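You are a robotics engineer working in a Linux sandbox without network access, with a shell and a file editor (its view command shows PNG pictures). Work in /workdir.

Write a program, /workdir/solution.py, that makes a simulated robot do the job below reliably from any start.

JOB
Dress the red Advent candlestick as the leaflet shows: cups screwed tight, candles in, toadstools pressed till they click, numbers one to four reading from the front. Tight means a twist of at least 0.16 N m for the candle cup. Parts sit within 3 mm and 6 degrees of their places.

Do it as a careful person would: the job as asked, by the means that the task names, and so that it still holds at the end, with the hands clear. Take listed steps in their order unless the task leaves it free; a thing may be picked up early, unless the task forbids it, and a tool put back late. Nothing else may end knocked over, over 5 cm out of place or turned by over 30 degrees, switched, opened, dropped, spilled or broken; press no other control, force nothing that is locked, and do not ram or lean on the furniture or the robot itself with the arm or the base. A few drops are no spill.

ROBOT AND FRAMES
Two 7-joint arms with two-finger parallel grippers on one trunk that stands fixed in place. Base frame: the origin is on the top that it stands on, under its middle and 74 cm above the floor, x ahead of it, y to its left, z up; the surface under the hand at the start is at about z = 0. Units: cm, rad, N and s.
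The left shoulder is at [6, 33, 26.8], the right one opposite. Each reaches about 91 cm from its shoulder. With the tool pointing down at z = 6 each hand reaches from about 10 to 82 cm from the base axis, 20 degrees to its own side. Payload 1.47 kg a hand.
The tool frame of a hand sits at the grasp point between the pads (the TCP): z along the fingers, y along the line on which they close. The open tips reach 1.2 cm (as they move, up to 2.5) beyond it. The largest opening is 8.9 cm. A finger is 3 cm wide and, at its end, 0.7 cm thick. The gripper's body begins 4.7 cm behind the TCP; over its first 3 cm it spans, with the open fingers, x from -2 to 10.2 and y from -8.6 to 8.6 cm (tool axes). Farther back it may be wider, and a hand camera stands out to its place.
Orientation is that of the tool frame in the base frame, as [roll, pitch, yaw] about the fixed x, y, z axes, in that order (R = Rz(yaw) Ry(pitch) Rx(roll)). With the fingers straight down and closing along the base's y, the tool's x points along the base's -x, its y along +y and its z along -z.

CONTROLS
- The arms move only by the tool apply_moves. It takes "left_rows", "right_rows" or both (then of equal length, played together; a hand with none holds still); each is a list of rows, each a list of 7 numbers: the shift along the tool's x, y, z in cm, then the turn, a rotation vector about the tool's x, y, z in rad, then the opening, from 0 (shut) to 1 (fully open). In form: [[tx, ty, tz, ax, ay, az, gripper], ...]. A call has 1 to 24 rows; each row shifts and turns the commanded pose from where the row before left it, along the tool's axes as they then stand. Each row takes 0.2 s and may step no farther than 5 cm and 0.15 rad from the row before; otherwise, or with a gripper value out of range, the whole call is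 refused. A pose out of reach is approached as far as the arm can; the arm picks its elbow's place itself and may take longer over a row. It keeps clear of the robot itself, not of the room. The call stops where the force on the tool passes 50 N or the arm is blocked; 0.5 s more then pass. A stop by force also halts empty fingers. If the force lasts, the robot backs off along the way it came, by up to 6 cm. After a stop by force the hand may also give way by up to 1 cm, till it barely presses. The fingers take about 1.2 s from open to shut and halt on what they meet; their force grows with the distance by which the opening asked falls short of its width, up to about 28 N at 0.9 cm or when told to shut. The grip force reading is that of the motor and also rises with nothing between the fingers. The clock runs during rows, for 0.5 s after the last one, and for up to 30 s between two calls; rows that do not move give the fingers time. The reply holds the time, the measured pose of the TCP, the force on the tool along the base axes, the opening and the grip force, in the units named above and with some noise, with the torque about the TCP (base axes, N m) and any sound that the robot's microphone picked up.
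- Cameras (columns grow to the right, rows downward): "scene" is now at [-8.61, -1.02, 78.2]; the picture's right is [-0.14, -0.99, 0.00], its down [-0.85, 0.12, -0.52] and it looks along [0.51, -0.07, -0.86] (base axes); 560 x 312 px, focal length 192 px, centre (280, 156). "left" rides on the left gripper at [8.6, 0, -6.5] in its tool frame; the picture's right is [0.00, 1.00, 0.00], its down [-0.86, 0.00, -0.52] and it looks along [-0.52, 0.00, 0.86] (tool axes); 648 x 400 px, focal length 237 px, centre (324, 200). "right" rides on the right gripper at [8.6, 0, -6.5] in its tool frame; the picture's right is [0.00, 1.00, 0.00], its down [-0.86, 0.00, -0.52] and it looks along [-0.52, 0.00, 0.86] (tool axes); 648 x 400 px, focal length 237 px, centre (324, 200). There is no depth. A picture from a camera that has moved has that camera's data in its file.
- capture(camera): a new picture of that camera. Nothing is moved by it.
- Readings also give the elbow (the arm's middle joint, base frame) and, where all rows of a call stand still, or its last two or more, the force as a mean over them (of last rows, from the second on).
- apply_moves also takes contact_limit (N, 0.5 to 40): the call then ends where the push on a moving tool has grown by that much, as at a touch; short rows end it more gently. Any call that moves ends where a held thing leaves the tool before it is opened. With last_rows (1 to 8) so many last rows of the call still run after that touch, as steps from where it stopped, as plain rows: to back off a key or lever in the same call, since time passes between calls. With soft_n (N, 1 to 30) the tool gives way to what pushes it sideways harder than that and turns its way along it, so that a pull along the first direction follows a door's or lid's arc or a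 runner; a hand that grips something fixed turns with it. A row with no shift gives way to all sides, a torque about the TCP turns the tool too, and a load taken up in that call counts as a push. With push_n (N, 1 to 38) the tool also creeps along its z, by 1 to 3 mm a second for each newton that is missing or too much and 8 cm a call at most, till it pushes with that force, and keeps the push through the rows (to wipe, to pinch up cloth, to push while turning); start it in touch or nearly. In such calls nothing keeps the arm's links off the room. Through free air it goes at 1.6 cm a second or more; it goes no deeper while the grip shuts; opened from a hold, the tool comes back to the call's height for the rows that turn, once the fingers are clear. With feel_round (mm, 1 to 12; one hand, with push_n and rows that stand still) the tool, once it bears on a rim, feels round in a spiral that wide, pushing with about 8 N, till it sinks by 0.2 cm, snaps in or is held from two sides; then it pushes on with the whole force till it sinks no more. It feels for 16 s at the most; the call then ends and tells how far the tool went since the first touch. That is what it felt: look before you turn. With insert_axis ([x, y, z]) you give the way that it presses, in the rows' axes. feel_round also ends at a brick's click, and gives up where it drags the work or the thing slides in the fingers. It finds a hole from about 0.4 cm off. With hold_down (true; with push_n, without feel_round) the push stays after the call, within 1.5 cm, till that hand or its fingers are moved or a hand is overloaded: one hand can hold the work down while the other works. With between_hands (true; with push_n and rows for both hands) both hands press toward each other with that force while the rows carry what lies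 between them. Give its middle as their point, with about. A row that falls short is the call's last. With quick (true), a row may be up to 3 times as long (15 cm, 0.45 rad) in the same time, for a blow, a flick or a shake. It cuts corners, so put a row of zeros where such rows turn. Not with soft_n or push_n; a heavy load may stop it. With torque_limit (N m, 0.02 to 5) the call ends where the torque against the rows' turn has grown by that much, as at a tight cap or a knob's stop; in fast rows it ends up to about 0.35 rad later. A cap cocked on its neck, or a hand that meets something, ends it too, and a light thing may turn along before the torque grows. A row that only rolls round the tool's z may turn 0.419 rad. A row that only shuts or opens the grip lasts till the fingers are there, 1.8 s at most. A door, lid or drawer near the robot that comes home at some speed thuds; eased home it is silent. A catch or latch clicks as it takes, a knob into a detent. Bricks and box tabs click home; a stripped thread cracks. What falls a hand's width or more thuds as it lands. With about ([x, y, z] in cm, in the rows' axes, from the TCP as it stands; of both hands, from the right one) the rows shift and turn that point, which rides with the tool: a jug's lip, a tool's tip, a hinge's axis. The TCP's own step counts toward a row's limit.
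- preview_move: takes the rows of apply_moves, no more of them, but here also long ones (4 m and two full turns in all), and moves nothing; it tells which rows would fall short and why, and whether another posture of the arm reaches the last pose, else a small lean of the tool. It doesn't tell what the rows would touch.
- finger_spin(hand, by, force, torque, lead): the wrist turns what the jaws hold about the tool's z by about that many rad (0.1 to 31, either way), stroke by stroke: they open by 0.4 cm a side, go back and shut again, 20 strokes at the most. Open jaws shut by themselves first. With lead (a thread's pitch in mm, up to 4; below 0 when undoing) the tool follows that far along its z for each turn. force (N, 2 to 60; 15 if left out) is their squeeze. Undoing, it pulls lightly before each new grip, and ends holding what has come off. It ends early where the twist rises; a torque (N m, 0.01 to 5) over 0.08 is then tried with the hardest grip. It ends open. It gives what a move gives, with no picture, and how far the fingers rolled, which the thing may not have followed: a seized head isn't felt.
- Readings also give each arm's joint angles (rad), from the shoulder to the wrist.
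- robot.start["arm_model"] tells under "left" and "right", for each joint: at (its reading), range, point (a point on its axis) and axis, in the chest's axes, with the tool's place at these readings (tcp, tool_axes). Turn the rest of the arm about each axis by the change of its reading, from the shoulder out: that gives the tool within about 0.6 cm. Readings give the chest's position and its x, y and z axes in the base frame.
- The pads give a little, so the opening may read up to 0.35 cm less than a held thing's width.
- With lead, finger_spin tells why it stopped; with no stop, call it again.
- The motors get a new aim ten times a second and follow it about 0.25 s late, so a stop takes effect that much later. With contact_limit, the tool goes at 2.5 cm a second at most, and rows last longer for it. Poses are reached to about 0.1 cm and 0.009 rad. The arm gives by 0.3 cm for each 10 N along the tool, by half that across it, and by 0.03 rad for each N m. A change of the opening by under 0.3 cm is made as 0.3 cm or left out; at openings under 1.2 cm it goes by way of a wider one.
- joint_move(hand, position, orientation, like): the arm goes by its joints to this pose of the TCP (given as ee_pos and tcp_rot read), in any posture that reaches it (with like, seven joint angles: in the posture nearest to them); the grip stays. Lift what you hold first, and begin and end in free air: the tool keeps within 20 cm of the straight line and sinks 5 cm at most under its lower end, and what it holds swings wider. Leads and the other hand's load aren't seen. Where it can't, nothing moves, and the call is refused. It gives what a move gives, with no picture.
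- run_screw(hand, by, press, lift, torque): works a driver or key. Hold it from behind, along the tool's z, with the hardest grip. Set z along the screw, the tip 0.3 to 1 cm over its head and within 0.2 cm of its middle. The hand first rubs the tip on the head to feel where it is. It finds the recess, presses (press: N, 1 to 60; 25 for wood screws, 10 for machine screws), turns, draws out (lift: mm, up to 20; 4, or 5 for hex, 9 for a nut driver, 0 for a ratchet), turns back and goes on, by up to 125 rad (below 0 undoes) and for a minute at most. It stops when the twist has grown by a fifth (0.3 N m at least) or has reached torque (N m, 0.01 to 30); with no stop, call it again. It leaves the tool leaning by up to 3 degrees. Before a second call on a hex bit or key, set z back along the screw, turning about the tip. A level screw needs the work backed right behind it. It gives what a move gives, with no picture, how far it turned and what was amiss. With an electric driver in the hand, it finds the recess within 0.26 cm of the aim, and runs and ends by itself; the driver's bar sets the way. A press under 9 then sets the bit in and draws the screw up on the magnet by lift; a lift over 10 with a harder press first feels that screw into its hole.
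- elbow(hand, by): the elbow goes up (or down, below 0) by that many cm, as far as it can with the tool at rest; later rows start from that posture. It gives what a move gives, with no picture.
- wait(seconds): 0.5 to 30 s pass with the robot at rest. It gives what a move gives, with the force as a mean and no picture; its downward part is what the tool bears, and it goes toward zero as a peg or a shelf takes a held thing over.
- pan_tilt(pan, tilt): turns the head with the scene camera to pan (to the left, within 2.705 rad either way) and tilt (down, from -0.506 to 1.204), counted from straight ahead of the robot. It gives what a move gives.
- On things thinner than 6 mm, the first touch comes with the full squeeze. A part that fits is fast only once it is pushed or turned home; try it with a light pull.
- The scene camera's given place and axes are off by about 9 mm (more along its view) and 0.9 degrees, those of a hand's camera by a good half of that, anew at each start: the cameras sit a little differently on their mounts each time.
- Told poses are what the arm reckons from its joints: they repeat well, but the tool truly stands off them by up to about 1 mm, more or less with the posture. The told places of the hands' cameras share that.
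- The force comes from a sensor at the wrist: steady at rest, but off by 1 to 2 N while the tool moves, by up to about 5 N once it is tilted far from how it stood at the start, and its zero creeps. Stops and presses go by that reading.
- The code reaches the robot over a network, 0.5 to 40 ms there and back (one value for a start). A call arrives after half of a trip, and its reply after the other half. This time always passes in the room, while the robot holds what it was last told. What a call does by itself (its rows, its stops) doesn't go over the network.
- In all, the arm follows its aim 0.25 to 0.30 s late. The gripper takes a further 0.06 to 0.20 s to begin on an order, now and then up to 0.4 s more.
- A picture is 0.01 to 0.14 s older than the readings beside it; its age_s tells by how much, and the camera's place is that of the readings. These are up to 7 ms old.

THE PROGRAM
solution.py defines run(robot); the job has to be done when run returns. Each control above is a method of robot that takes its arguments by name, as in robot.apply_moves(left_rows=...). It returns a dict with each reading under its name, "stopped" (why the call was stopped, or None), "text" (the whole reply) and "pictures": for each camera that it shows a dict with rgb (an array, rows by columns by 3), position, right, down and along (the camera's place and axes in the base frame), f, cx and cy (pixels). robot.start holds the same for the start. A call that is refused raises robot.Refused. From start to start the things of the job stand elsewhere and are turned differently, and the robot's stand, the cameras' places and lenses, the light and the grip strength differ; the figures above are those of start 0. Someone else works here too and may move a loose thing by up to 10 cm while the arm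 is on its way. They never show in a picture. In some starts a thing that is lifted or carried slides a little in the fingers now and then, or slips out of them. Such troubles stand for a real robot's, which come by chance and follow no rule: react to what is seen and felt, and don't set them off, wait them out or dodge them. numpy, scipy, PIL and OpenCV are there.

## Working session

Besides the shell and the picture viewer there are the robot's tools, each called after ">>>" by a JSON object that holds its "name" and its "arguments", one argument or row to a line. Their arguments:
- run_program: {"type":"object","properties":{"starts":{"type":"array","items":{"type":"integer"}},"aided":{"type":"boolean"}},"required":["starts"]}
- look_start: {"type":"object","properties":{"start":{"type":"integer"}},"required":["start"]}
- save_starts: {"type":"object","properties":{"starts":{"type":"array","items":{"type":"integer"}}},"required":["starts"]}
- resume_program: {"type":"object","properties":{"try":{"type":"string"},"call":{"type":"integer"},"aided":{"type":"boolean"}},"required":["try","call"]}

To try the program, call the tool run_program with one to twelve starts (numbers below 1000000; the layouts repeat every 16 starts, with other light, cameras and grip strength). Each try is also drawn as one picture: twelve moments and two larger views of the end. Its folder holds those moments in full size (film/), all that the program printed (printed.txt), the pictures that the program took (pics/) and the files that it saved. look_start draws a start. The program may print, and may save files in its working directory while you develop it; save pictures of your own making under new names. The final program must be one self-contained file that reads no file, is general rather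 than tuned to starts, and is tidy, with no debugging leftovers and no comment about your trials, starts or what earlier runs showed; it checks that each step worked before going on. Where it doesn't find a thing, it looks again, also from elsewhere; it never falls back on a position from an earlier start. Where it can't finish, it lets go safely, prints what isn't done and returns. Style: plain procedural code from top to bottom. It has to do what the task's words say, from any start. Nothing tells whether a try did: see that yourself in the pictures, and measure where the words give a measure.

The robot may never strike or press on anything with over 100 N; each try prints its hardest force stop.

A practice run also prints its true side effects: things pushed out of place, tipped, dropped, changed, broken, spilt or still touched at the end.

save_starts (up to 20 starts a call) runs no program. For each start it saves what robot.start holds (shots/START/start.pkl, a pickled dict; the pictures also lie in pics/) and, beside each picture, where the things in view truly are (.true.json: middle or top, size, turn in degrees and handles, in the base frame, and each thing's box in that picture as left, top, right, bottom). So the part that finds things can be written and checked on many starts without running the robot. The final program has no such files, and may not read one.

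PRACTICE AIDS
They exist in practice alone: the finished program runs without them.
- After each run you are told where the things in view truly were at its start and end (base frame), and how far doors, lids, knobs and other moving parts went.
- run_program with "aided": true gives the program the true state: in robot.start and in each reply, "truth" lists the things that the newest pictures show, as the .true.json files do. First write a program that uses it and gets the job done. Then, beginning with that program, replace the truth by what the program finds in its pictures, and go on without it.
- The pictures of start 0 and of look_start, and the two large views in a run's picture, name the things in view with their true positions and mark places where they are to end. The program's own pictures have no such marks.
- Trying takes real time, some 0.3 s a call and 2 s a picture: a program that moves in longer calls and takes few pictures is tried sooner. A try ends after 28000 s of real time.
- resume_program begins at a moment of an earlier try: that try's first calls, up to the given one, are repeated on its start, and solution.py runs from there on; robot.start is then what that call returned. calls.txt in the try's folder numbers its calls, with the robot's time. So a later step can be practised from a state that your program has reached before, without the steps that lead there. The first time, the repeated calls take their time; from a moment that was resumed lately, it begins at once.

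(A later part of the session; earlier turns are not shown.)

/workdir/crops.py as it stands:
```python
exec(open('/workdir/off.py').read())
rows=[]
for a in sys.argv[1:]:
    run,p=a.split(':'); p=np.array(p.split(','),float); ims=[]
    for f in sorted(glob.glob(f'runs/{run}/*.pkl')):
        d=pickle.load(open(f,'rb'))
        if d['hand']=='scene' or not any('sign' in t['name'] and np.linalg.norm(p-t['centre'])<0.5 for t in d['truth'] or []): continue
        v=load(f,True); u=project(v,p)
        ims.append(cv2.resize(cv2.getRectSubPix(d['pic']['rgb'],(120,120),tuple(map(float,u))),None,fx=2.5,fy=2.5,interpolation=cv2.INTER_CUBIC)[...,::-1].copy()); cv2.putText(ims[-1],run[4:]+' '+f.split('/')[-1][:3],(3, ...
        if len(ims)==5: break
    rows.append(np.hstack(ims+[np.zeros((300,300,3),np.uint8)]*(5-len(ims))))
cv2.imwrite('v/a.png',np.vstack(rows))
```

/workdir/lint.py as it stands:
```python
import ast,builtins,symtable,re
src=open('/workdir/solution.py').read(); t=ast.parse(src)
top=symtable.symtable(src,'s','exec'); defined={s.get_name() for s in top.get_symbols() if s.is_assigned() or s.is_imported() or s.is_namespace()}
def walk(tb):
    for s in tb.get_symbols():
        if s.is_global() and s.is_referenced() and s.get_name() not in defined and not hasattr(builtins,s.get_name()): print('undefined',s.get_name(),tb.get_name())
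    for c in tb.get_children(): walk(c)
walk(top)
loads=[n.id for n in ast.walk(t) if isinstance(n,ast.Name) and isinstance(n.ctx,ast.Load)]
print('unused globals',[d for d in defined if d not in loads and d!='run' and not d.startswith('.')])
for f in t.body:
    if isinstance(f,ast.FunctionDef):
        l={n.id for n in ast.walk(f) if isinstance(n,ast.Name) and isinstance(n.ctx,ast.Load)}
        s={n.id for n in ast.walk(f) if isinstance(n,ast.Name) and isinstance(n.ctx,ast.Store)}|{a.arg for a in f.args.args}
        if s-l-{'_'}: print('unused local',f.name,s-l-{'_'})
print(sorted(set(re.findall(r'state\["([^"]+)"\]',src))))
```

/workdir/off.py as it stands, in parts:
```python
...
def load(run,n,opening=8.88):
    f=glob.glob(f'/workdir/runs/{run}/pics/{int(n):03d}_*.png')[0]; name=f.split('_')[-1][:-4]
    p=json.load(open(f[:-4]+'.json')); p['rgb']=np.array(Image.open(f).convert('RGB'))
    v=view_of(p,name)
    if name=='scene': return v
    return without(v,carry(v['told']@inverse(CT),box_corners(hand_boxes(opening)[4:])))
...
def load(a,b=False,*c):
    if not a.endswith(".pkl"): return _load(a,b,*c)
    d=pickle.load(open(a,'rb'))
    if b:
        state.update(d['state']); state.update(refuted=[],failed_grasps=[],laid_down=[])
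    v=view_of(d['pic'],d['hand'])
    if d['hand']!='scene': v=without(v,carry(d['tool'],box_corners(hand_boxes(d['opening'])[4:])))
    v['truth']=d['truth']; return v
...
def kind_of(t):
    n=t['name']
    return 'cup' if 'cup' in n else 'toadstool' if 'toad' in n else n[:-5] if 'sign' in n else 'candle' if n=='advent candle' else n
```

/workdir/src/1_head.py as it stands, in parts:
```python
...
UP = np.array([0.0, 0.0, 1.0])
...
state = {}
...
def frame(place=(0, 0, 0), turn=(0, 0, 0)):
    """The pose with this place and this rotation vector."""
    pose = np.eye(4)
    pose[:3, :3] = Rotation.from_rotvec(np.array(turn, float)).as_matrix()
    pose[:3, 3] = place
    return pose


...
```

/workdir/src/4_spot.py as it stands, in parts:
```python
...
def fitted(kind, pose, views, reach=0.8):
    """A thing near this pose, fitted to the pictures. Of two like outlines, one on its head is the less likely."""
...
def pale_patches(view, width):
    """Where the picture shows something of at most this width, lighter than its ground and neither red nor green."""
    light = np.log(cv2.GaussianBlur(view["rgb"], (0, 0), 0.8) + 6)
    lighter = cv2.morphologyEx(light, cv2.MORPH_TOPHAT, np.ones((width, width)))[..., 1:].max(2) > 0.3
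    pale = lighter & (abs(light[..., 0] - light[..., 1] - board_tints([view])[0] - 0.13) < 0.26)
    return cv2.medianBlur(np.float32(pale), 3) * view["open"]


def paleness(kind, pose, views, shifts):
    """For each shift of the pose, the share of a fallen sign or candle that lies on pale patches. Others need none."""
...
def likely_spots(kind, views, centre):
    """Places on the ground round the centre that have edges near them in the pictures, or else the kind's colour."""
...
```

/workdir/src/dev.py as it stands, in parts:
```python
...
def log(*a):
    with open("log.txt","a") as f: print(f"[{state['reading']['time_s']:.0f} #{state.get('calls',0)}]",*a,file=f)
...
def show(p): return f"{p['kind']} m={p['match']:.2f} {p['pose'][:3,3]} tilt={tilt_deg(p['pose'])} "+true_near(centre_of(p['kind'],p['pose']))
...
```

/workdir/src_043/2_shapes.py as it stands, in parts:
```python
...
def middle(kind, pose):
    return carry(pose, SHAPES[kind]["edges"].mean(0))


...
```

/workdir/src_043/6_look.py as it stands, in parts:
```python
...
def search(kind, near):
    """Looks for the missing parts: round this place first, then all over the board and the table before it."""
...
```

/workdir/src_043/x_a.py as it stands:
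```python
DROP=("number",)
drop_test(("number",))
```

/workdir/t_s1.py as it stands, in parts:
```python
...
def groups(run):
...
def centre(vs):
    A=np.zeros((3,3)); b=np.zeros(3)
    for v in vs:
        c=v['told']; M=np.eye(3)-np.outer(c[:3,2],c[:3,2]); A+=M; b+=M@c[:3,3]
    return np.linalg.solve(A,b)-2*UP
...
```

```bash
cd /workdir && cat > src/x_fd.py <<'P'

_drags=drags; _drag=drag; dragged=set()
def drags(part):
    r=_drags(part)
    if state.get('job') not in dragged and part['kind']!='number one':
        for g in r: g['detour']=-2
    return r
def drag(hand,grasp):
    dragged.add(state['job']); log('DRAG from',grasp['pose'][:3,3]-0.15*grasp['way'],'by',grasp['way']); _drag(hand,grasp)
P
./mk.sh src/dev.py src/x_drop.py src/x_a.py src/x_fd.py
```

```text
1621 solution.py
```

>>> {"name": "run_program", "arguments": {
  "starts": [200,207,209,213,215,218],
  "aided": true
}}

```text
start 200: the program ran to its end; ended at 824 s after 582 calls; force stops 0; side effects: none; picture: runs/045_start200/film.png
truly, at the start (base frame, cm): candle trough middle [25.2, -1.8, 3.1], turned -102.0 degrees; advent candle middle [39.3, 24.2, 6.9], turned -91.0 degrees; advent candle middle [39.4, 32.7, 6.9], turned -91.0 degrees; advent candle middle [46.8, 24.1, 6.9], turned -91.0 degrees; advent candle middle [46.9, 32.6, 6.9], turned -91.0 degrees; number one sign middle [30.6, -35.2, 4.2], turned -91.0 degrees; number two sign middle [23.2, -26.6, 4.2], turned -91.0 degrees; number three sign middle [23.1, -35.1, 4.2], turned -91.0 degrees; number four sign middle [30.7, -26.7, 4.2], turned -91.0 degrees; candle cup middle [23.8, 24.4, 2.8], turned -91.0 degrees; candle cup middle [23.9, 32.9, 2.8], turned -91.0 degrees; candle cup middle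 [31.3, 24.3, 2.8], turned -91.0 degrees; candle cup middle [32.6, 33.0, 2.8], turned 80.0 degrees; wooden toadstool middle [39.2, -23.8, 3.6], turned -91.0 degrees; wooden toadstool middle [40.7, -29.2, 2.4], turned -26.0 degrees; wooden toadstool middle [40.3, -35.8, 2.1], turned 96.0 degrees
truly, at the end (base frame, cm): candle trough middle [25.3, -1.9, 3.1], turned -102.0 degrees; advent candle middle [39.3, 24.2, 6.9], turned -91.0 degrees; advent candle middle [39.4, 32.7, 6.9], turned -91.0 degrees; advent candle middle [46.8, 24.1, 6.9], turned -91.0 degrees; advent candle middle [46.9, 32.6, 6.9], turned -91.0 degrees; number one sign middle [25.0, 11.1, 6.0], turned -102.0 degrees; number two sign middle [23.2, 2.9, 6.0], turned -102.0 degrees; number three sign middle [21.5, -5.3, 6.0], turned -102.0 degrees; number four sign middle [19.7, -13.6, 6.0], turned -102.0 degrees; candle cup middle [23.8, 24.4, 2.8], turned -91.0 degrees; candle cup middle [23.9, 32.9, 2.8], turned -91.0 degrees; candle cup middle [31.3, 24.3, 2.8], turned -91.0 degrees; candle cup middle [32.6, 33.0, 2.8], turned 80.0 degrees; wooden toadstool middle [39.2, -23.8, 3.6], turned -91.0 degrees; wooden toadstool middle [40.5, -29.4, 2.4], turned -112.0 degrees; wooden toadstool middle [40.3, -35.8, 2.0], turned 100.0 degrees
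Not done: cup, cup, cup, cup, toadstool, toadstool, toadstool, candle, candle, candle, candle

start 207: the program ran to its end; ended at 1157 s after 794 calls; force stops 0; side effects: none; picture: runs/045_start207/film.png
truly, at the start (base frame, cm): candle trough middle [15.3, 1.8, 2.6], turned 105.0 degrees; advent candle middle [39.2, 28.7, 6.9], turned -89.0 degrees; advent candle middle [39.0, 37.2, 6.9], turned -89.0 degrees; advent candle middle [46.7, 28.8, 6.9], turned -89.0 degrees; advent candle middle [46.5, 37.3, 6.9], turned -89.0 degrees; number one sign middle [32.5, -31.0, 4.2], turned -89.0 degrees; number two sign middle [24.8, -22.6, 4.2], turned -89.0 degrees; number three sign middle [25.0, -31.1, 4.2], turned -89.0 degrees; number four sign middle [32.3, -22.5, 4.2], turned -89.0 degrees; candle cup middle [23.7, 28.4, 2.8], turned -89.0 degrees; candle cup middle [24.8, 38.8, 2.8], turned -29.0 degrees; candle cup middle [31.2, 28.5, 2.8], turned -89.0 degrees; candle cup middle [31.0, 37.0, 2.8], turned -89.0 degrees; wooden toadstool middle [40.7, -19.3, 3.6], turned -89.0 degrees; wooden toadstool middle [40.9, -26.3, 3.6], turned -89.0 degrees; wooden toadstool middle [41.0, -33.3, 3.6], turned -89.0 degrees
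truly, at the end (base frame, cm): candle trough middle [15.3, 1.8, 2.6], turned 105.0 degrees; advent candle middle [39.2, 28.7, 6.9], turned -89.0 degrees; advent candle middle [39.0, 37.2, 6.9], turned -89.0 degrees; advent candle middle [46.7, 28.8, 6.9], turned -89.0 degrees; advent candle middle [46.5, 37.3, 6.9], turned -89.0 degrees; number two sign middle [19.0, -1.5, 5.8], turned 105.0 degrees; number three sign middle [17.0, 6.6, 5.6], turned 105.0 degrees; number four sign middle [14.9, 14.8, 5.5], turned 105.0 degrees; candle cup middle [23.7, 28.4, 2.8], turned -89.0 degrees; candle cup middle [24.8, 38.8, 2.8], turned -29.0 degrees; candle cup middle [31.2, 28.5, 2.8], turned -89.0 degrees; candle cup middle [31.0, 37.0, 2.8], turned -89.0 degrees; wooden toadstool middle [40.7, -19.3, 3.6], turned -89.0 degrees; wooden toadstool middle [40.9, -26.3, 3.6], turned -89.0 degrees; wooden toadstool middle [41.0, -33.3, 3.6], turned -89.0 degrees
Not done: cup, cup, cup, cup, toadstool, toadstool, toadstool, candle, candle, candle, candle

start 209: the program ran to its end; ended at 935 s after 644 calls; force stops 0; side effects: none; picture: runs/045_start209/film.png
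truly, at the start (base frame, cm): candle trough middle [33.6, 8.9, 3.1], turned 123.0 degrees; advent candle middle [39.6, 29.9, 6.9], turned -90.0 degrees; advent candle middle [39.5, 38.4, 6.9], turned -90.0 degrees; advent candle middle [47.1, 29.9, 6.9], turned -90.0 degrees; advent candle middle [47.0, 38.4, 6.9], turned -90.0 degrees; number one sign middle [32.0, -29.7, 4.2], turned -90.0 degrees; number two sign middle [24.4, -21.2, 4.2], turned -90.0 degrees; number three sign middle [24.5, -29.7, 4.2], turned -90.0 degrees; number four sign middle [31.9, -21.2, 4.2], turned -90.0 degrees; candle cup middle [24.1, 29.8, 2.8], turned -90.0 degrees; candle cup middle [24.6, 36.5, 2.8], turned -117.0 degrees; candle cup middle [31.6, 29.8, 2.8], turned -90.0 degrees; candle cup middle [31.5, 38.3, 2.8], turned -90.0 degrees; wooden toadstool middle [40.4, -18.1, 3.6], turned -90.0 degrees; wooden toadstool middle [41.1, -23.3, 2.4], turned 148.0 degrees; wooden toadstool middle [40.5, -32.1, 3.6], turned -90.0 degrees
truly, at the end (base frame, cm): candle trough middle [33.6, 8.9, 3.1], turned 123.0 degrees; advent candle middle [39.6, 29.9, 6.9], turned -90.0 degrees; advent candle middle [39.5, 38.4, 6.9], turned -90.0 degrees; advent candle middle [47.1, 29.9, 6.9], turned -90.0 degrees; advent candle middle [47.0, 38.4, 6.9], turned -90.0 degrees; number one sign middle [43.1, 0.0, 6.0], turned 124.0 degrees; number two sign middle [38.4, 7.1, 6.0], turned 123.0 degrees; number three sign middle [33.8, 14.0, 6.0], turned 123.0 degrees; number four sign middle [29.2, 21.1, 6.0], turned 123.0 degrees; candle cup middle [24.1, 29.8, 2.8], turned -90.0 degrees; candle cup middle [24.6, 36.5, 2.8], turned -117.0 degrees; candle cup middle [31.6, 29.8, 2.8],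 turned -90.0 degrees; candle cup middle [31.5, 38.3, 2.8], turned -90.0 degrees; wooden toadstool middle [40.4, -18.1, 3.6], turned -90.0 degrees; wooden toadstool middle [42.0, -21.7, 2.4], turned 61.0 degrees; wooden toadstool middle [40.5, -32.1, 3.6], turned -90.0 degrees
Not done: cup, cup, cup, cup, toadstool, toadstool, toadstool, candle, candle, candle, candle

start 213: the program ran to its end; ended at 1108 s after 790 calls; force stops 0; side effects: none; picture: runs/045_start213/film.png
truly, at the start (base frame, cm): candle trough middle [18.8, 5.3, 3.1], turned 77.0 degrees; advent candle middle [39.8, 28.9, 6.9], turned -93.0 degrees; advent candle middle [40.2, 37.4, 6.9], turned -93.0 degrees; advent candle middle [47.3, 28.5, 6.9], turned -93.0 degrees; advent candle middle [47.7, 37.0, 6.9], turned -93.0 degrees; number one sign middle [29.0, -30.2, 4.2], turned -93.0 degrees; number two sign middle [21.9, -21.3, 4.2], turned -93.0 degrees; number three sign middle [21.5, -29.8, 4.2], turned -93.0 degrees; number four sign middle [29.4, -21.7, 4.2], turned -93.0 degrees; candle cup middle [24.3, 29.6, 2.8], turned -93.0 degrees; candle cup middle [24.7, 38.1, 2.8], turned -93.0 degrees; candle cup middle [31.5, 27.4, 2.8], turned 117.0 degrees; candle cup middle [33.4, 36.8, 2.8], turned 105.0 degrees; wooden toadstool middle [38.0, -19.1, 3.6], turned -93.0 degrees; wooden toadstool middle [37.7, -26.1, 3.6], turned -93.0 degrees; wooden toadstool middle [37.4, -33.1, 3.6], turned -93.0 degrees
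truly, at the end (base frame, cm): candle trough middle [18.8, 5.3, 3.1], turned 77.0 degrees; advent candle middle [39.8, 28.9, 6.9], turned -93.0 degrees; advent candle middle [40.2, 37.4, 6.9], turned -93.0 degrees; advent candle middle [47.3, 28.5, 6.9], turned -93.0 degrees; advent candle middle [47.7, 37.0, 6.9], turned -93.0 degrees; number one sign middle [18.8, -7.6, 6.0], turned 77.0 degrees; number two sign middle [20.7, 0.6, 6.0], turned 77.0 degrees; number three sign middle [22.7, 8.8, 6.0], turned 77.0 degrees; number four sign middle [24.6, 16.9, 6.0], turned 77.0 degrees; candle cup middle [24.3, 29.6, 2.8], turned -93.0 degrees; candle cup middle [24.7, 38.1, 2.8], turned -93.0 degrees; candle cup middle [31.5, 27.4, 2.8], turned 117.0 degrees; candle cup middle [33.4, 36.8, 2.8], turned 105.0 degrees; wooden toadstool middle [38.0, -19.1, 3.6], turned -93.0 degrees; wooden toadstool middle [37.7, -26.1, 3.6], turned -93.0 degrees; wooden toadstool middle [37.4, -33.1, 3.6], turned -93.0 degrees
Not done: cup, cup, cup, cup, toadstool, toadstool, toadstool, candle, candle, candle, candle

start 215: the program ran to its end; ended at 1310 s after 959 calls; force stops 0; side effects: none; picture: runs/045_start215/film.png
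truly, at the start (base frame, cm): candle trough middle [31.8, 0.3, 3.1], turned -20.0 degrees; advent candle middle [39.9, 30.8, 6.9], turned -91.0 degrees; advent candle middle [40.1, 39.3, 6.9], turned -91.0 degrees; advent candle middle [47.4, 30.7, 6.9], turned -91.0 degrees; advent candle middle [47.6, 39.2, 6.9], turned -91.0 degrees; number one sign middle [30.9, -28.5, 4.2], turned -91.0 degrees; number two sign middle [23.6, -19.9, 4.2], turned -91.0 degrees; number three sign middle [23.4, -28.4, 4.2], turned -91.0 degrees; number four sign middle [31.1, -20.0, 4.2], turned -91.0 degrees; candle cup middle [24.4, 31.1, 2.8], turned -91.0 degrees; candle cup middle [24.6, 39.6, 2.8], turned -91.0 degrees; candle cup middle [33.6, 29.3, 2.8], turned 33.0 degrees; candle cup middle [31.6, 38.4, 2.8], turned -158.0 degrees; wooden toadstool middle [39.6, -17.2, 3.6], turned -91.0 degrees; wooden toadstool middle [39.5, -24.2, 3.6], turned -91.0 degrees; wooden toadstool middle [39.4, -31.2, 3.6], turned -91.0 degrees
truly, at the end (base frame, cm): candle trough middle [31.8, 0.3, 3.1], turned -20.0 degrees; advent candle middle [39.9, 30.8, 6.9], turned -91.0 degrees; advent candle middle [40.1, 39.3, 6.9], turned -91.0 degrees; advent candle middle [47.4, 30.7, 6.9], turned -91.0 degrees; advent candle middle [47.6, 39.2, 6.9], turned -91.0 degrees; number one sign middle [19.0, 1.7, 6.0], turned -20.0 degrees; number two sign middle [26.9, -1.2, 6.0], turned -20.0 degrees; number three sign middle [34.7, -4.0, 6.0], turned -20.0 degrees; number four sign middle [42.6, -6.8, 6.0], turned -20.0 degrees; candle cup middle [24.4, 31.1, 2.8], turned -91.0 degrees; candle cup middle [24.6, 39.6, 2.8], turned -91.0 degrees; candle cup middle [33.6, 29.3, 2.8],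 turned 33.0 degrees; candle cup middle [31.6, 38.4, 2.8], turned -158.0 degrees; wooden toadstool middle [39.6, -17.2, 3.6], turned -91.0 degrees; wooden toadstool middle [39.5, -24.2, 3.6], turned -91.0 degrees; wooden toadstool middle [39.4, -31.2, 3.6], turned -91.0 degrees
Not done: cup, cup, cup, cup, toadstool, toadstool, toadstool, candle, candle, candle, candle

start 218: the program ran to its end; ended at 1296 s after 911 calls; force stops 0; side effects: none; picture: runs/045_start218/film.png
truly, at the start (base frame, cm): candle trough middle [32.5, 4.9, 3.1], turned -137.0 degrees; advent candle middle [39.7, 28.8, 6.9], turned -91.0 degrees; advent candle middle [39.8, 37.3, 6.9], turned -91.0 degrees; advent candle middle [47.2, 28.7, 6.9], turned -91.0 degrees; advent candle middle [47.3, 37.2, 6.9], turned -91.0 degrees; number one sign middle [31.1, -30.6, 4.2], turned -91.0 degrees; number two sign middle [23.7, -22.0, 4.2], turned -91.0 degrees; number three sign middle [23.6, -30.5, 4.2], turned -91.0 degrees; number four sign middle [31.2, -22.1, 4.2], turned -91.0 degrees; candle cup middle [24.2, 29.0, 2.8], turned -91.0 degrees; candle cup middle [24.3, 37.5, 2.8], turned -91.0 degrees; candle cup middle [31.7, 28.9, 2.8], turned -91.0 degrees; candle cup middle [31.8, 37.4, 2.8], turned -91.0 degrees; wooden toadstool middle [39.7, -19.2, 3.6], turned -91.0 degrees; wooden toadstool middle [39.7, -26.2, 3.6], turned -91.0 degrees; wooden toadstool middle [39.6, -33.2, 3.6], turned -91.0 degrees
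truly, at the end (base frame, cm): candle trough middle [32.5, 4.9, 3.1], turned -137.0 degrees; advent candle middle [39.7, 28.8, 6.9], turned -91.0 degrees; advent candle middle [39.8, 37.3, 6.9], turned -91.0 degrees; advent candle middle [47.2, 28.7, 6.9], turned -91.0 degrees; advent candle middle [47.3, 37.2, 6.9], turned -91.0 degrees; number one sign middle [39.6, 15.7, 6.0], turned -137.0 degrees; number two sign middle [33.4, 9.9, 6.0], turned -137.0 degrees; number three sign middle [26.8, -8.4, 3.6], turned -79.0 degrees; candle cup middle [24.2, 29.0, 2.8], turned -91.0 degrees; candle cup middle [24.3, 37.5, 2.8], turned -91.0 degrees; candle cup middle [31.7, 28.9, 2.8], turned -91.0 degrees; candle cup middle [31.8, 37.4, 2.8], turned -91.0 degrees; wooden toadstool middle [39.7, -19.2, 3.6], turned -91.0 degrees; wooden toadstool middle [39.7, -26.2, 3.6], turned -91.0 degrees; wooden toadstool middle [39.6, -33.2, 3.6], turned -91.0 degrees
FAILED number three no number three is to be found
Not done: cup, cup, cup, cup, toadstool, toadstool, toadstool, candle, candle, candle, candle
```

```bash
cd /workdir; cp -r src src_045; ./dl.sh 045_start200 045_start207 045_start218 | cut -c1-330; grep -h "leant on" runs/045_*/log.txt | cut -c1-200; for r in runs/045_*; do python - $r <<'P'
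import sys,re,numpy as np,pickle,glob
L=open(sys.argv[1]+'/log.txt').read().split('\n'); shot=0
for i,l in enumerate(L):
    m=re.search(r'shot (\d+)',l)
    if m: shot=int(m[1])
    if '=====' in l: k=l.split('===== ')[1].split(' (')[0]
    if 'DRAG' in l:
        fs=sorted(glob.glob(sys.argv[1]+'/*.pkl'))
        T=lambda fs:[(t['centre'],t['tilt']) for f in fs for t in pickle.load(open(f,'rb'))['truth'] if k in t['name']][:1]
        print(sys.argv[1][-3:],k[7:],l.split('by')[1],T(fs[shot-1:shot]),'->',T(fs[shot:shot+4]),[re.search(r'F (\[.*?\])',x)[1] for x in L[i+1:i+4] if ' F ' in x])
P
done; python crops.py 045_start218:26.8,-8.4,3.6
```

```text
== 045_start200
number one: r0(1.14) t0 DROP#95 inser-#95 put_d found0.60 r1(-1.65) t90 put_d found0.49 r0(-0.32) t0 feel_+ sits+ 
number two: r0(1.19) t0 DROP#217 inser-#217 put_d miss*3 found0.44 NOAPPROACH t44 found0.47 r4(-2.3) t53 put_d found0.49 l3(-1.87) t90 put_d found0.51 l1(1.03) t90 put_d found0.49 l1(1.17) t3 sits+ 
number three: r0(1.14) t0 DROP#480 inser-#480 put_d found0.49 r0(1.24) t0 sits+ 
number four: r0(1.18) t0 DROP#537 inser-#537 put_d found0.49 r0(1.17) t0 sits+
== 045_start207
number one: r1(1.14) t0 DROP#94 inser-#94 put_d found0.58 r3(-2.74) t90 put_d found0.59 l1(0.98) t90 put_d found l1(-1.38) t1 feel_+ sits+ 
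number two: r1(1.09) t0 DROP#246 inser-#246 put_d found0.49 NOAPPROACH t87 found0.46 r1(-0.23) t87 put_d found r1(1.19) t0 feel_+ sits+ 
number three: r1(1.14) t0 DROP#385 inser-#385 put_d found0.48 NOAPPROACH t92 found0.44 r11(-3.78) t92 put_d found0.49 l1(1.18) t90 put_d found0.51 l3(-1.88) t90 put_d found0.51 r1(0.84) t90 put_d found r1(1.22) t0 feel_-#693 feel_+ sits+ 
number four: r1(1.11) t0 DROP#730 inser-#730 put_d found r1(0.17) t0 feel_+ sits+
== 045_start218
number one: r0(1.16) t0 DROP#92 inser-#92 put_d found r0(1.25) t0 sits+ 
number two: r0(1.21) t0 DROP#151 inser-#151 put_d found0.41 NOAPPROACH t44 found0.41 r1(-2.26) t44 pick-#207 found0.40 r2(-2.31) t44 pick-#235 found0.41 r2(-9.29) t44 pick-#266 found0.40 NOAPPROACH t44 found0.47 r18(-5.11) t90 put_d found0.50 r1(1.18) t90 put_d found r1(-0.79) t0 sits+ 
number three: r0(1.16) t0 DROP#421 inser-#421 put_d miss*4 found0.43 r1(0.14) t23 miss*4 found0.42 r1(0.36) t23 miss*6 FAILED 
number four: r0(1.19) t0 DROP#743 inser-#743 put_d found0.58 NOAPPROACH t90 found0.45 r4(-2.36) t101 put_d found0.58 r1(1.1) t90 put_d found r1(-0.41) t2 feel_+ sits+
200 two  [-3.23 -1.34  0.  ] [([22.9, -20.4, 3.6], 44)] -> [([21.7, -20.1, 3.1], 53)] ['[-0.1  0.1  0.9]', '[ 0.  -0.2  3.1]', '[0.  0.5 0.7]']
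207 two  [0.  3.5 0. ] [([19.1, -4.4, 4.2], 87)] -> [([19.1, -1.3, 4.2], 87)] ['[ 0.  -0.1  0.5]', '[-1.   0.1  4.4]', '[-0.3 -1.5  3.8]']
207 three  [ 1.34 -3.23  0.  ] [([17.6, -3.4, 4.1], 92)] -> [([18.0, -3.8, 4.2], 92)] ['[-0.1  0.1  0.2]', '[-0.8  0.7  2.3]', '[-0.7  1.5  3. ]']
209 two  [-3.23  1.34  0.  ] [([26.9, -8.3, 2.3], 95)] -> [([26.3, -6.1, 1.2], 90)] ['[-0.4 -0.3  0.8]', '[-0.6 -0.2  3. ]', '[0.7 0.4 0.1]']
209 three  [-3.23 -1.34  0.  ] [([26.8, 0.2, 1.2], 90)] -> [([23.5, -1.0, 1.2], 90)] ['[-0.1  0.4  0.1]', '[-0.7 -0.2  3.1]', '[1.4 0.4 2.6]']
209 four  [-3.23 -1.34  0.  ] [([24.9, 0.2, 2.3], 122)] -> [([23.8, -0.3, 2.3], 122)] ['[0.1 0.6 1.2]', '[0.6 0.4 2.8]', '[0.3 0.5 0.4]']
213 two  [-2.47 -2.47  0.  ] [([18.6, -13.9, 1.9], 111)] -> [([17.6, -15.1, 1.2], 104)] ['[-0.1  0.2  0.6]', '[-0.9 -0.3  4.8]', '[ 0.2  0.4 -0.2]']
213 four  [1.34 3.23 0.  ] [([31.6, -11.3, 2.4], 105)] -> [([32.5, -9.8, 1.2], 90)] ['[0.  0.4 0.3]', '[-1.3  0.7  4.3]', '[-0.1  0.1 -0.2]']
215 two  [-3.5  0.   0. ] [([28.9, -10.6, 1.2], 90)] -> [([25.9, -10.6, 1.2], 90)] ['[-0.3  0.2  0.8]', '[-1.2 -1.1  3.9]', '[1.  0.4 2. ]']
215 three  [0.  3.5 0. ] [([31.3, -16.7, 1.8], 92)] -> [([31.4, -16.5, 1.2], 90)] ['[0.  0.8 0.4]', '[-0.4 -0.1  3. ]', '[ 0.   0.3 -0.1]']
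218 two  [ 2.47 -2.47  0.  ] [([29.6, -5.3, 3.6], 44)] -> [([29.7, -5.4, 3.6], 44)] ['[-0.3 -0.2  1. ]', '[-0.6 -0.9  3.2]', '[-0.3 -0.1  0.5]']
218 two  [ 2.47 -2.47  0.  ] [([29.8, -5.2, 3.6], 44)] -> [([31.8, -6.0, 1.2], 90)] ['[-0.7 -0.1  1.3]', '[-1.  -0.7  3. ]', '[-0.4  0.  -0.2]']
218 four  [-2.47 -2.47  0.  ] [([21.1, -6.1, 4.4], 90)] -> [([18.1, -9.3, 0.8], 101)] ['[-0.6  0.5  1.3]', '[-1.1 -0.9  4.1]', '[-0.4  0.   0.8]']
```

View /workdir/v/a.png

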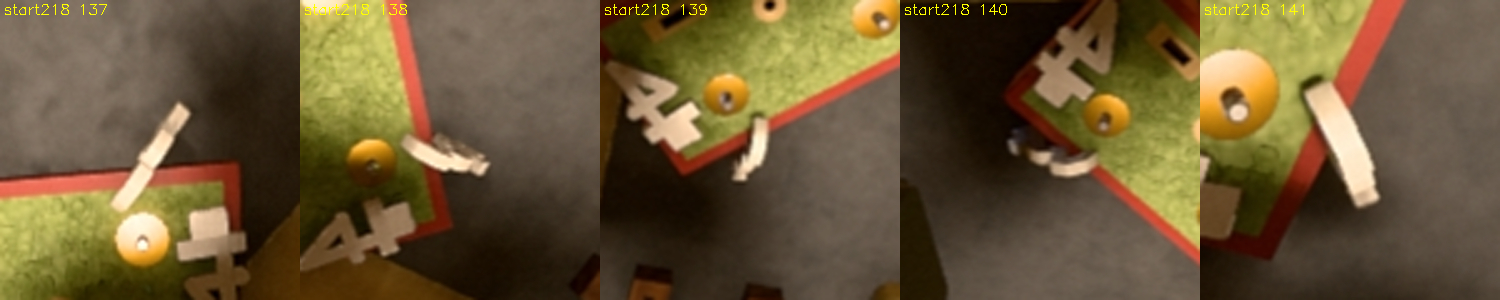

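```bash
cd /workdir && grep -A14 "#421\] DROPPED" runs/045_start218/log.txt | grep -v preview | cut -c1-200; cat > t_s3.py <<'P'
exec(open('/workdir/t_s1.py').read().split("def one(c)")[0])
def one(c):
    vs=[load(f,True) for f in c]; state['placed']=[j for j in state['placed'] if j[0]!='x']
    T=[t for v in vs for t in v['truth'] or [] if 'sign' in t['name'] and 30<t['tilt']<60]
    if not T: return
    T=T[0]; k=kind_of(T); ce=centre(vs)
    if np.linalg.norm(ce-T['centre'])>20: return
    P=[frame(T['centre'],np.radians(T['yaw'])*UP)@frame(turn=[0,s*np.radians(T['tilt']),0])@frame(-3.05*UP) for s in (1,-1)]
    p=max((fitted(k,q,vs) for q in P),key=lambda p:p['match'])
    pv=[{**v,'pale':pale_patches(v,21)} for v in vs]; sp=likely_spots(k,pv,ce); m=middle(k,p['pose'])
    near=sp[np.linalg.norm((sp-m)[:,:2],axis=1).argmin()]
    return f"{c[0].split('runs/')[1][:16]} d={np.linalg.norm(ce-T['centre']):.0f} {show(p)} pale={paleness(k,p['pose'],pv,np.zeros((1,3)))} each={np.ravel([paleness(k,p['pose'],[v],np.zeros((1,3))) for v in pv])} spot={near-m*[1,1,0]}"
C=[g for r in sys.argv[1:] for g in groups(r)]
with Pool(2) as P: print('\n'.join(o for o in P.map(one,C,1) if o))
P
python t_s3.py 045_start218 045_start200 043_start203
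```

```text
[600 #421] DROPPED at [26.85 -0.15 13.5 ]
[600 #421]    insert -> False
[604 #423]    put_down -> None
[620 #439]    find_parts -> missing ['number three'] our0.41 cup0.84 cup0.79 cup0.78 dle0.76 dle0.73 dle0.72 cup0.68 dle0.68 ool0.67 ool0.63 ool0.61
[640 #455]    find_parts -> missing ['number three'] our0.41 cup0.84 cup0.79 cup0.78 dle0.76 dle0.73 dle0.72 cup0.68 dle0.68 ool0.67 ool0.63 ool0.61
[668 #474]    find_parts -> missing ['number three'] our0.41 cup0.84 cup0.79 cup0.78 dle0.76 dle0.73 dle0.72 cup0.68 dle0.68 ool0.67 ool0.63 ool0.61
[698 #493]    find_parts -> missing ['number three'] our0.41 cup0.84 cup0.79 cup0.78 dle0.76 dle0.73 dle0.72 cup0.68 dle0.68 ool0.67 ool0.63 ool0.61
[724 #514]    find_parts -> missing [] our0.41 cup0.84 cup0.79 cup0.78 dle0.76 dle0.73 dle0.72 cup0.68 dle0.68 ool0.67 ool0.63 ool0.61 reeL0.43
[738 #519]    approach -> right (1, True, 0.14, 3.0) [26.77 -8.84  0.96]
[739 #521]      fitted pick shot 90 number three m=0.17 [26.5  -8.92  0.95] tilt=18.3 T:three sign d=[-0.1  -0.4   0.05] tilt=23 yaw=-131.0 moved [-0.27 -0.08 -0.01] 
[754 #537]    find_parts -> missing ['number three'] our0.41 cup0.84 cup0.79 cup0.78 dle0.76 dle0.73 dle0.72 cup0.68 dle0.68 ool0.67 ool0.63 ool0.61
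[773 #553]    find_parts -> missing ['number three'] our0.41 cup0.84 cup0.79 cup0.78 dle0.76 dle0.73 dle0.72 cup0.68 dle0.68 ool0.67 ool0.63 ool0.61
[805 #572]    find_parts -> missing ['number three'] our0.41 cup0.84 cup0.79 cup0.78 dle0.76 dle0.73 dle0.72 cup0.68 dle0.68 ool0.67 ool0.63 ool0.61
[834 #591]    find_parts -> missing ['number three'] our0.41 cup0.84 cup0.79 cup0.78 dle0.76 dle0.73 dle0.72 cup0.68 dle0.68 ool0.67 ool0.63 ool0.61
[860 #610]    find_parts -> missing [] our0.41 cup0.84 cup0.79 cup0.78 dle0.76 dle0.73 dle0.72 cup0.68 dle0.68 ool0.67 ool0.63 ool0.61 reeL0.42
045_start218/027 d=7 number two m=0.40 [29.56 -5.39  3.51] tilt=44 edge=0.70 yaw=-122 pale=[0.85] each=[1.   1.   0.67 0.75] spot=[-0.01 -0.08  0.94]
045_start218/032 d=3 number two m=0.41 [29.65 -5.4   3.48] tilt=44 edge=0.70 yaw=-120 pale=[0.83] each=[1.   1.   0.69 0.61] spot=[-0.1  -0.01  0.94]
045_start218/037 d=3 number two m=0.40 [29.64 -5.35  3.5 ] tilt=45 edge=0.70 yaw=-121 pale=[0.85] each=[0.58 0.82 1.   1.  ] spot=[-0.02 -0.02  0.94]
045_start218/042 d=3 number two m=0.41 [29.69 -5.28  3.49] tilt=45 edge=0.70 yaw=-122 pale=[0.84] each=[0.58 0.76 1.   1.  ] spot=[0.03 0.01 0.94]
045_start218/047 d=3 number two m=0.40 [29.75 -5.21  3.5 ] tilt=44 edge=0.70 yaw=-122 pale=[0.86] each=[0.62 0.81 1.   1.  ] spot=[-0.   -0.04  0.94]
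045_start218/137 d=9 number three m=0.36 [26.59 -8.23  3.71] tilt=40 edge=0.65 yaw=-90 pale=[0.87] each=[1.   0.93 0.82 0.72] spot=[-0.16 -0.14  0.94]
045_start218/142 d=6 number three m=0.44 [26.63 -8.23  3.69] tilt=42 edge=0.67 yaw=-91 pale=[0.81] each=[1.   1.   0.7  0.53] spot=[ 0.1  -0.05  0.94]
045_start218/147 d=8 number three m=0.26 [27.24 -8.37  3.62] tilt=44 edge=0.70 yaw=-86 pale=[0.7] each=[0.72 0.7  0.52 0.85] spot=[0.12 0.01 0.94]
045_start200/032 d=6 number two m=0.26 [ 22.33 -20.31   3.54] tilt=42 edge=0.67 yaw=-107 pale=[0.85] each=[0.84 0.92 0.95 0.71] spot=[ 0.02 -0.05  0.94]
045_start200/044 d=16 number two m=0.31 [ 22.32 -20.22   3.46] tilt=39 edge=0.63 yaw=-110 pale=[0.85] each=[0.77 0.89 0.99 0.7 ] spot=[0.09 0.06 0.94]
045_start200/049 d=3 number two m=0.08 [ 22.53 -19.32   3.1 ] tilt=55 edge=-0.81 yaw=-180 pale=[0.4] each=[0.58 0.25 0.17 0.58] spot=[0.02 0.08 0.94]
043_start203/037 d=3 number two m=0.43 [ 28.99 -11.94   3.5 ] tilt=45 edge=0.71 yaw=-133 pale=[0.92] each=[0.92 1.   1.   0.77] spot=[-0.13 -0.1   0.94]
043_start203/041 d=17 number two m=0.40 [ 28.95 -11.94   3.56] tilt=46 edge=0.72 yaw=-133 pale=[0.55] each=[0.5  0.58 0.   0.77] spot=[0.01 0.08 0.94]
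043_start203/049 d=15 number two m=0.47 [ 28.95 -11.87   3.4 ] tilt=45 edge=0.71 yaw=-134 pale=[0.77] each=[0.97 0.53 0.63 0.8 ] spot=[-0.13  0.14  0.94]
043_start203/053 d=18 number two m=0.44 [ 29.05 -11.93   3.47] tilt=45 edge=0.71 yaw=-133 pale=[0.49] each=[0.26 0.61 0.67 0.2 ] spot=[ 0.07 -0.08  0.94]
043_start203/061 d=16 number two m=0.49 [ 28.94 -11.9    3.44] tilt=45 edge=0.71 yaw=-132 pale=[0.85] each=[0.76 1.   0.76 0.88] spot=[0.03 0.07 0.94]
043_start203/065 d=3 number two m=0.45 [ 28.95 -11.94   3.45] tilt=45 edge=0.71 yaw=-133 pale=[0.95] each=[0.94 1.   1.   0.85] spot=[-0.11 -0.07  0.94]
043_start203/069 d=17 number two m=0.40 [ 28.92 -11.95   3.53] tilt=46 edge=0.72 yaw=-133 pale=[0.63] each=[0.64 0.67 0.   0.83] spot=[-0.03  0.12  0.94]
043_start203/077 d=15 number two m=0.47 [ 28.94 -11.88   3.42] tilt=45 edge=0.71 yaw=-134 pale=[0.78] each=[0.98 0.57 0.59 0.8 ] spot=[-0.17  0.17  0.94]
043_start203/081 d=18 number two m=0.42 [ 29.07 -11.92   3.46] tilt=45 edge=0.71 yaw=-132 pale=[0.45] each=[0.17 0.6  0.62 0.2 ] spot=[ 0.09 -0.12  0.94]
043_start203/093 d=17 number two m=0.38 [ 28.97 -11.94   3.59] tilt=45 edge=0.71 yaw=-133 pale=[0.55] each=[0.5  0.62 0.   0.76] spot=[0.05 0.05 0.94]
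043_start203/102 d=9 number two m=0.46 [ 28.99 -11.92   3.48] tilt=46 edge=0.71 yaw=-133 pale=[0.79] each=[0.92 0.78 0.86 0.62] spot=[0.01 0.06 0.94]
043_start203/115 d=12 number two m=0.46 [ 28.99 -11.99   3.46] tilt=45 edge=0.71 yaw=-134 pale=[0.67] each=[0.49 0.5  0.67 1.  ] spot=[ 0.15 -0.01  0.94]
043_start203/120 d=12 number two m=0.50 [ 28.97 -11.92   3.5 ] tilt=45 edge=0.71 yaw=-131 pale=[0.73] each=[0.56 0.56 0.78 1.  ] spot=[-0.14  0.16  0.94]
043_start203/125 d=12 number two m=0.49 [ 28.96 -11.93   3.54] tilt=45 edge=0.71 yaw=-131 pale=[0.7] each=[0.53 0.45 0.82 1.  ] spot=[0.19 0.11 0.94]
043_start203/130 d=12 number two m=0.48 [ 28.97 -11.94   3.5 ] tilt=45 edge=0.71 yaw=-131 pale=[0.69] each=[0.54 0.48 0.75 1.  ] spot=[-0.14 -0.18  0.94]
043_start203/135 d=11 number two m=0.49 [ 28.97 -11.93   3.52] tilt=45 edge=0.71 yaw=-132 pale=[0.71] each=[0.56 0.48 0.8  1.  ] spot=[-0.03 -0.15  0.94]
043_start203/140 d=12 number two m=0.48 [ 28.96 -11.93   3.54] tilt=45 edge=0.71 yaw=-131 pale=[0.69] each=[0.54 0.43 0.8  1.  ] spot=[-0.09  0.1   0.94]
043_start203/145 d=11 number two m=0.49 [ 28.97 -11.92   3.54] tilt=45 edge=0.71 yaw=-131 pale=[0.7] each=[0.57 0.44 0.78 1.  ] spot=[ 0.02 -0.16  0.94]
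043_start203/150 d=11 number two m=0.49 [ 28.98 -11.92   3.51] tilt=45 edge=0.71 yaw=-132 pale=[0.72] each=[0.58 0.46 0.85 1.  ] spot=[-0.01  0.15  0.94]
043_start203/155 d=12 number two m=0.49 [ 28.98 -11.92   3.49] tilt=45 edge=0.71 yaw=-131 pale=[0.71] each=[0.57 0.49 0.79 1.  ] spot=[-0.07  0.2   0.94]
043_start203/160 d=12 number two m=0.49 [ 28.98 -11.93   3.5 ] tilt=45 edge=0.71 yaw=-131 pale=[0.71] each=[0.53 0.47 0.82 1.  ] spot=[-0.08 -0.17  0.94]
043_start203/165 d=12 number two m=0.50 [ 28.97 -11.92   3.52] tilt=45 edge=0.71 yaw=-131 pale=[0.71] each=[0.56 0.5  0.76 1.  ] spot=[-0.07 -0.17  0.94]
```

```bash
cd /workdir && cat mk.sh && diff -r src src_045 && echo same; ./mk.sh && python lint.py; awk 'length>120' src/[1-7]_*.py; wc -l solution.py src/*.py
```

```text
#!/bin/sh
cd /workdir; cat src/[1-9]_*.py "$@" > solution.py; python -m pyflakes solution.py 2>/dev/null | head; python -c "import ast;ast.parse(open('solution.py').read())"; wc -l solution.py
same
1506 solution.py
unused globals []
['aim', 'board', 'clicked', 'failed_grasps', 'holders', 'laid_down', 'load', 'loose', 'mount', 'opening', 'out_of_reach', 'parked', 'placed', 'reading', 'refuted', 'robot', 'trough']
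  1506 solution.py
   137 src/1_head.py
   143 src/2_shapes.py
   204 src/3_see.py
   175 src/4_spot.py
   238 src/5_move.py
   128 src/6_look.py
   481 src/7_work.py
    67 src/dev.py
     2 src/x_a.py
     2 src/x_b.py
     2 src/x_c.py
    37 src/x_drop.py
     9 src/x_fd.py
     1 src/x_n.py
     3 src/x_only.py
     2 src/x_probe.py
    14 src/x_r.py
     9 src/x_r2.py
    11 src/x_survey.py
  3171 total
```

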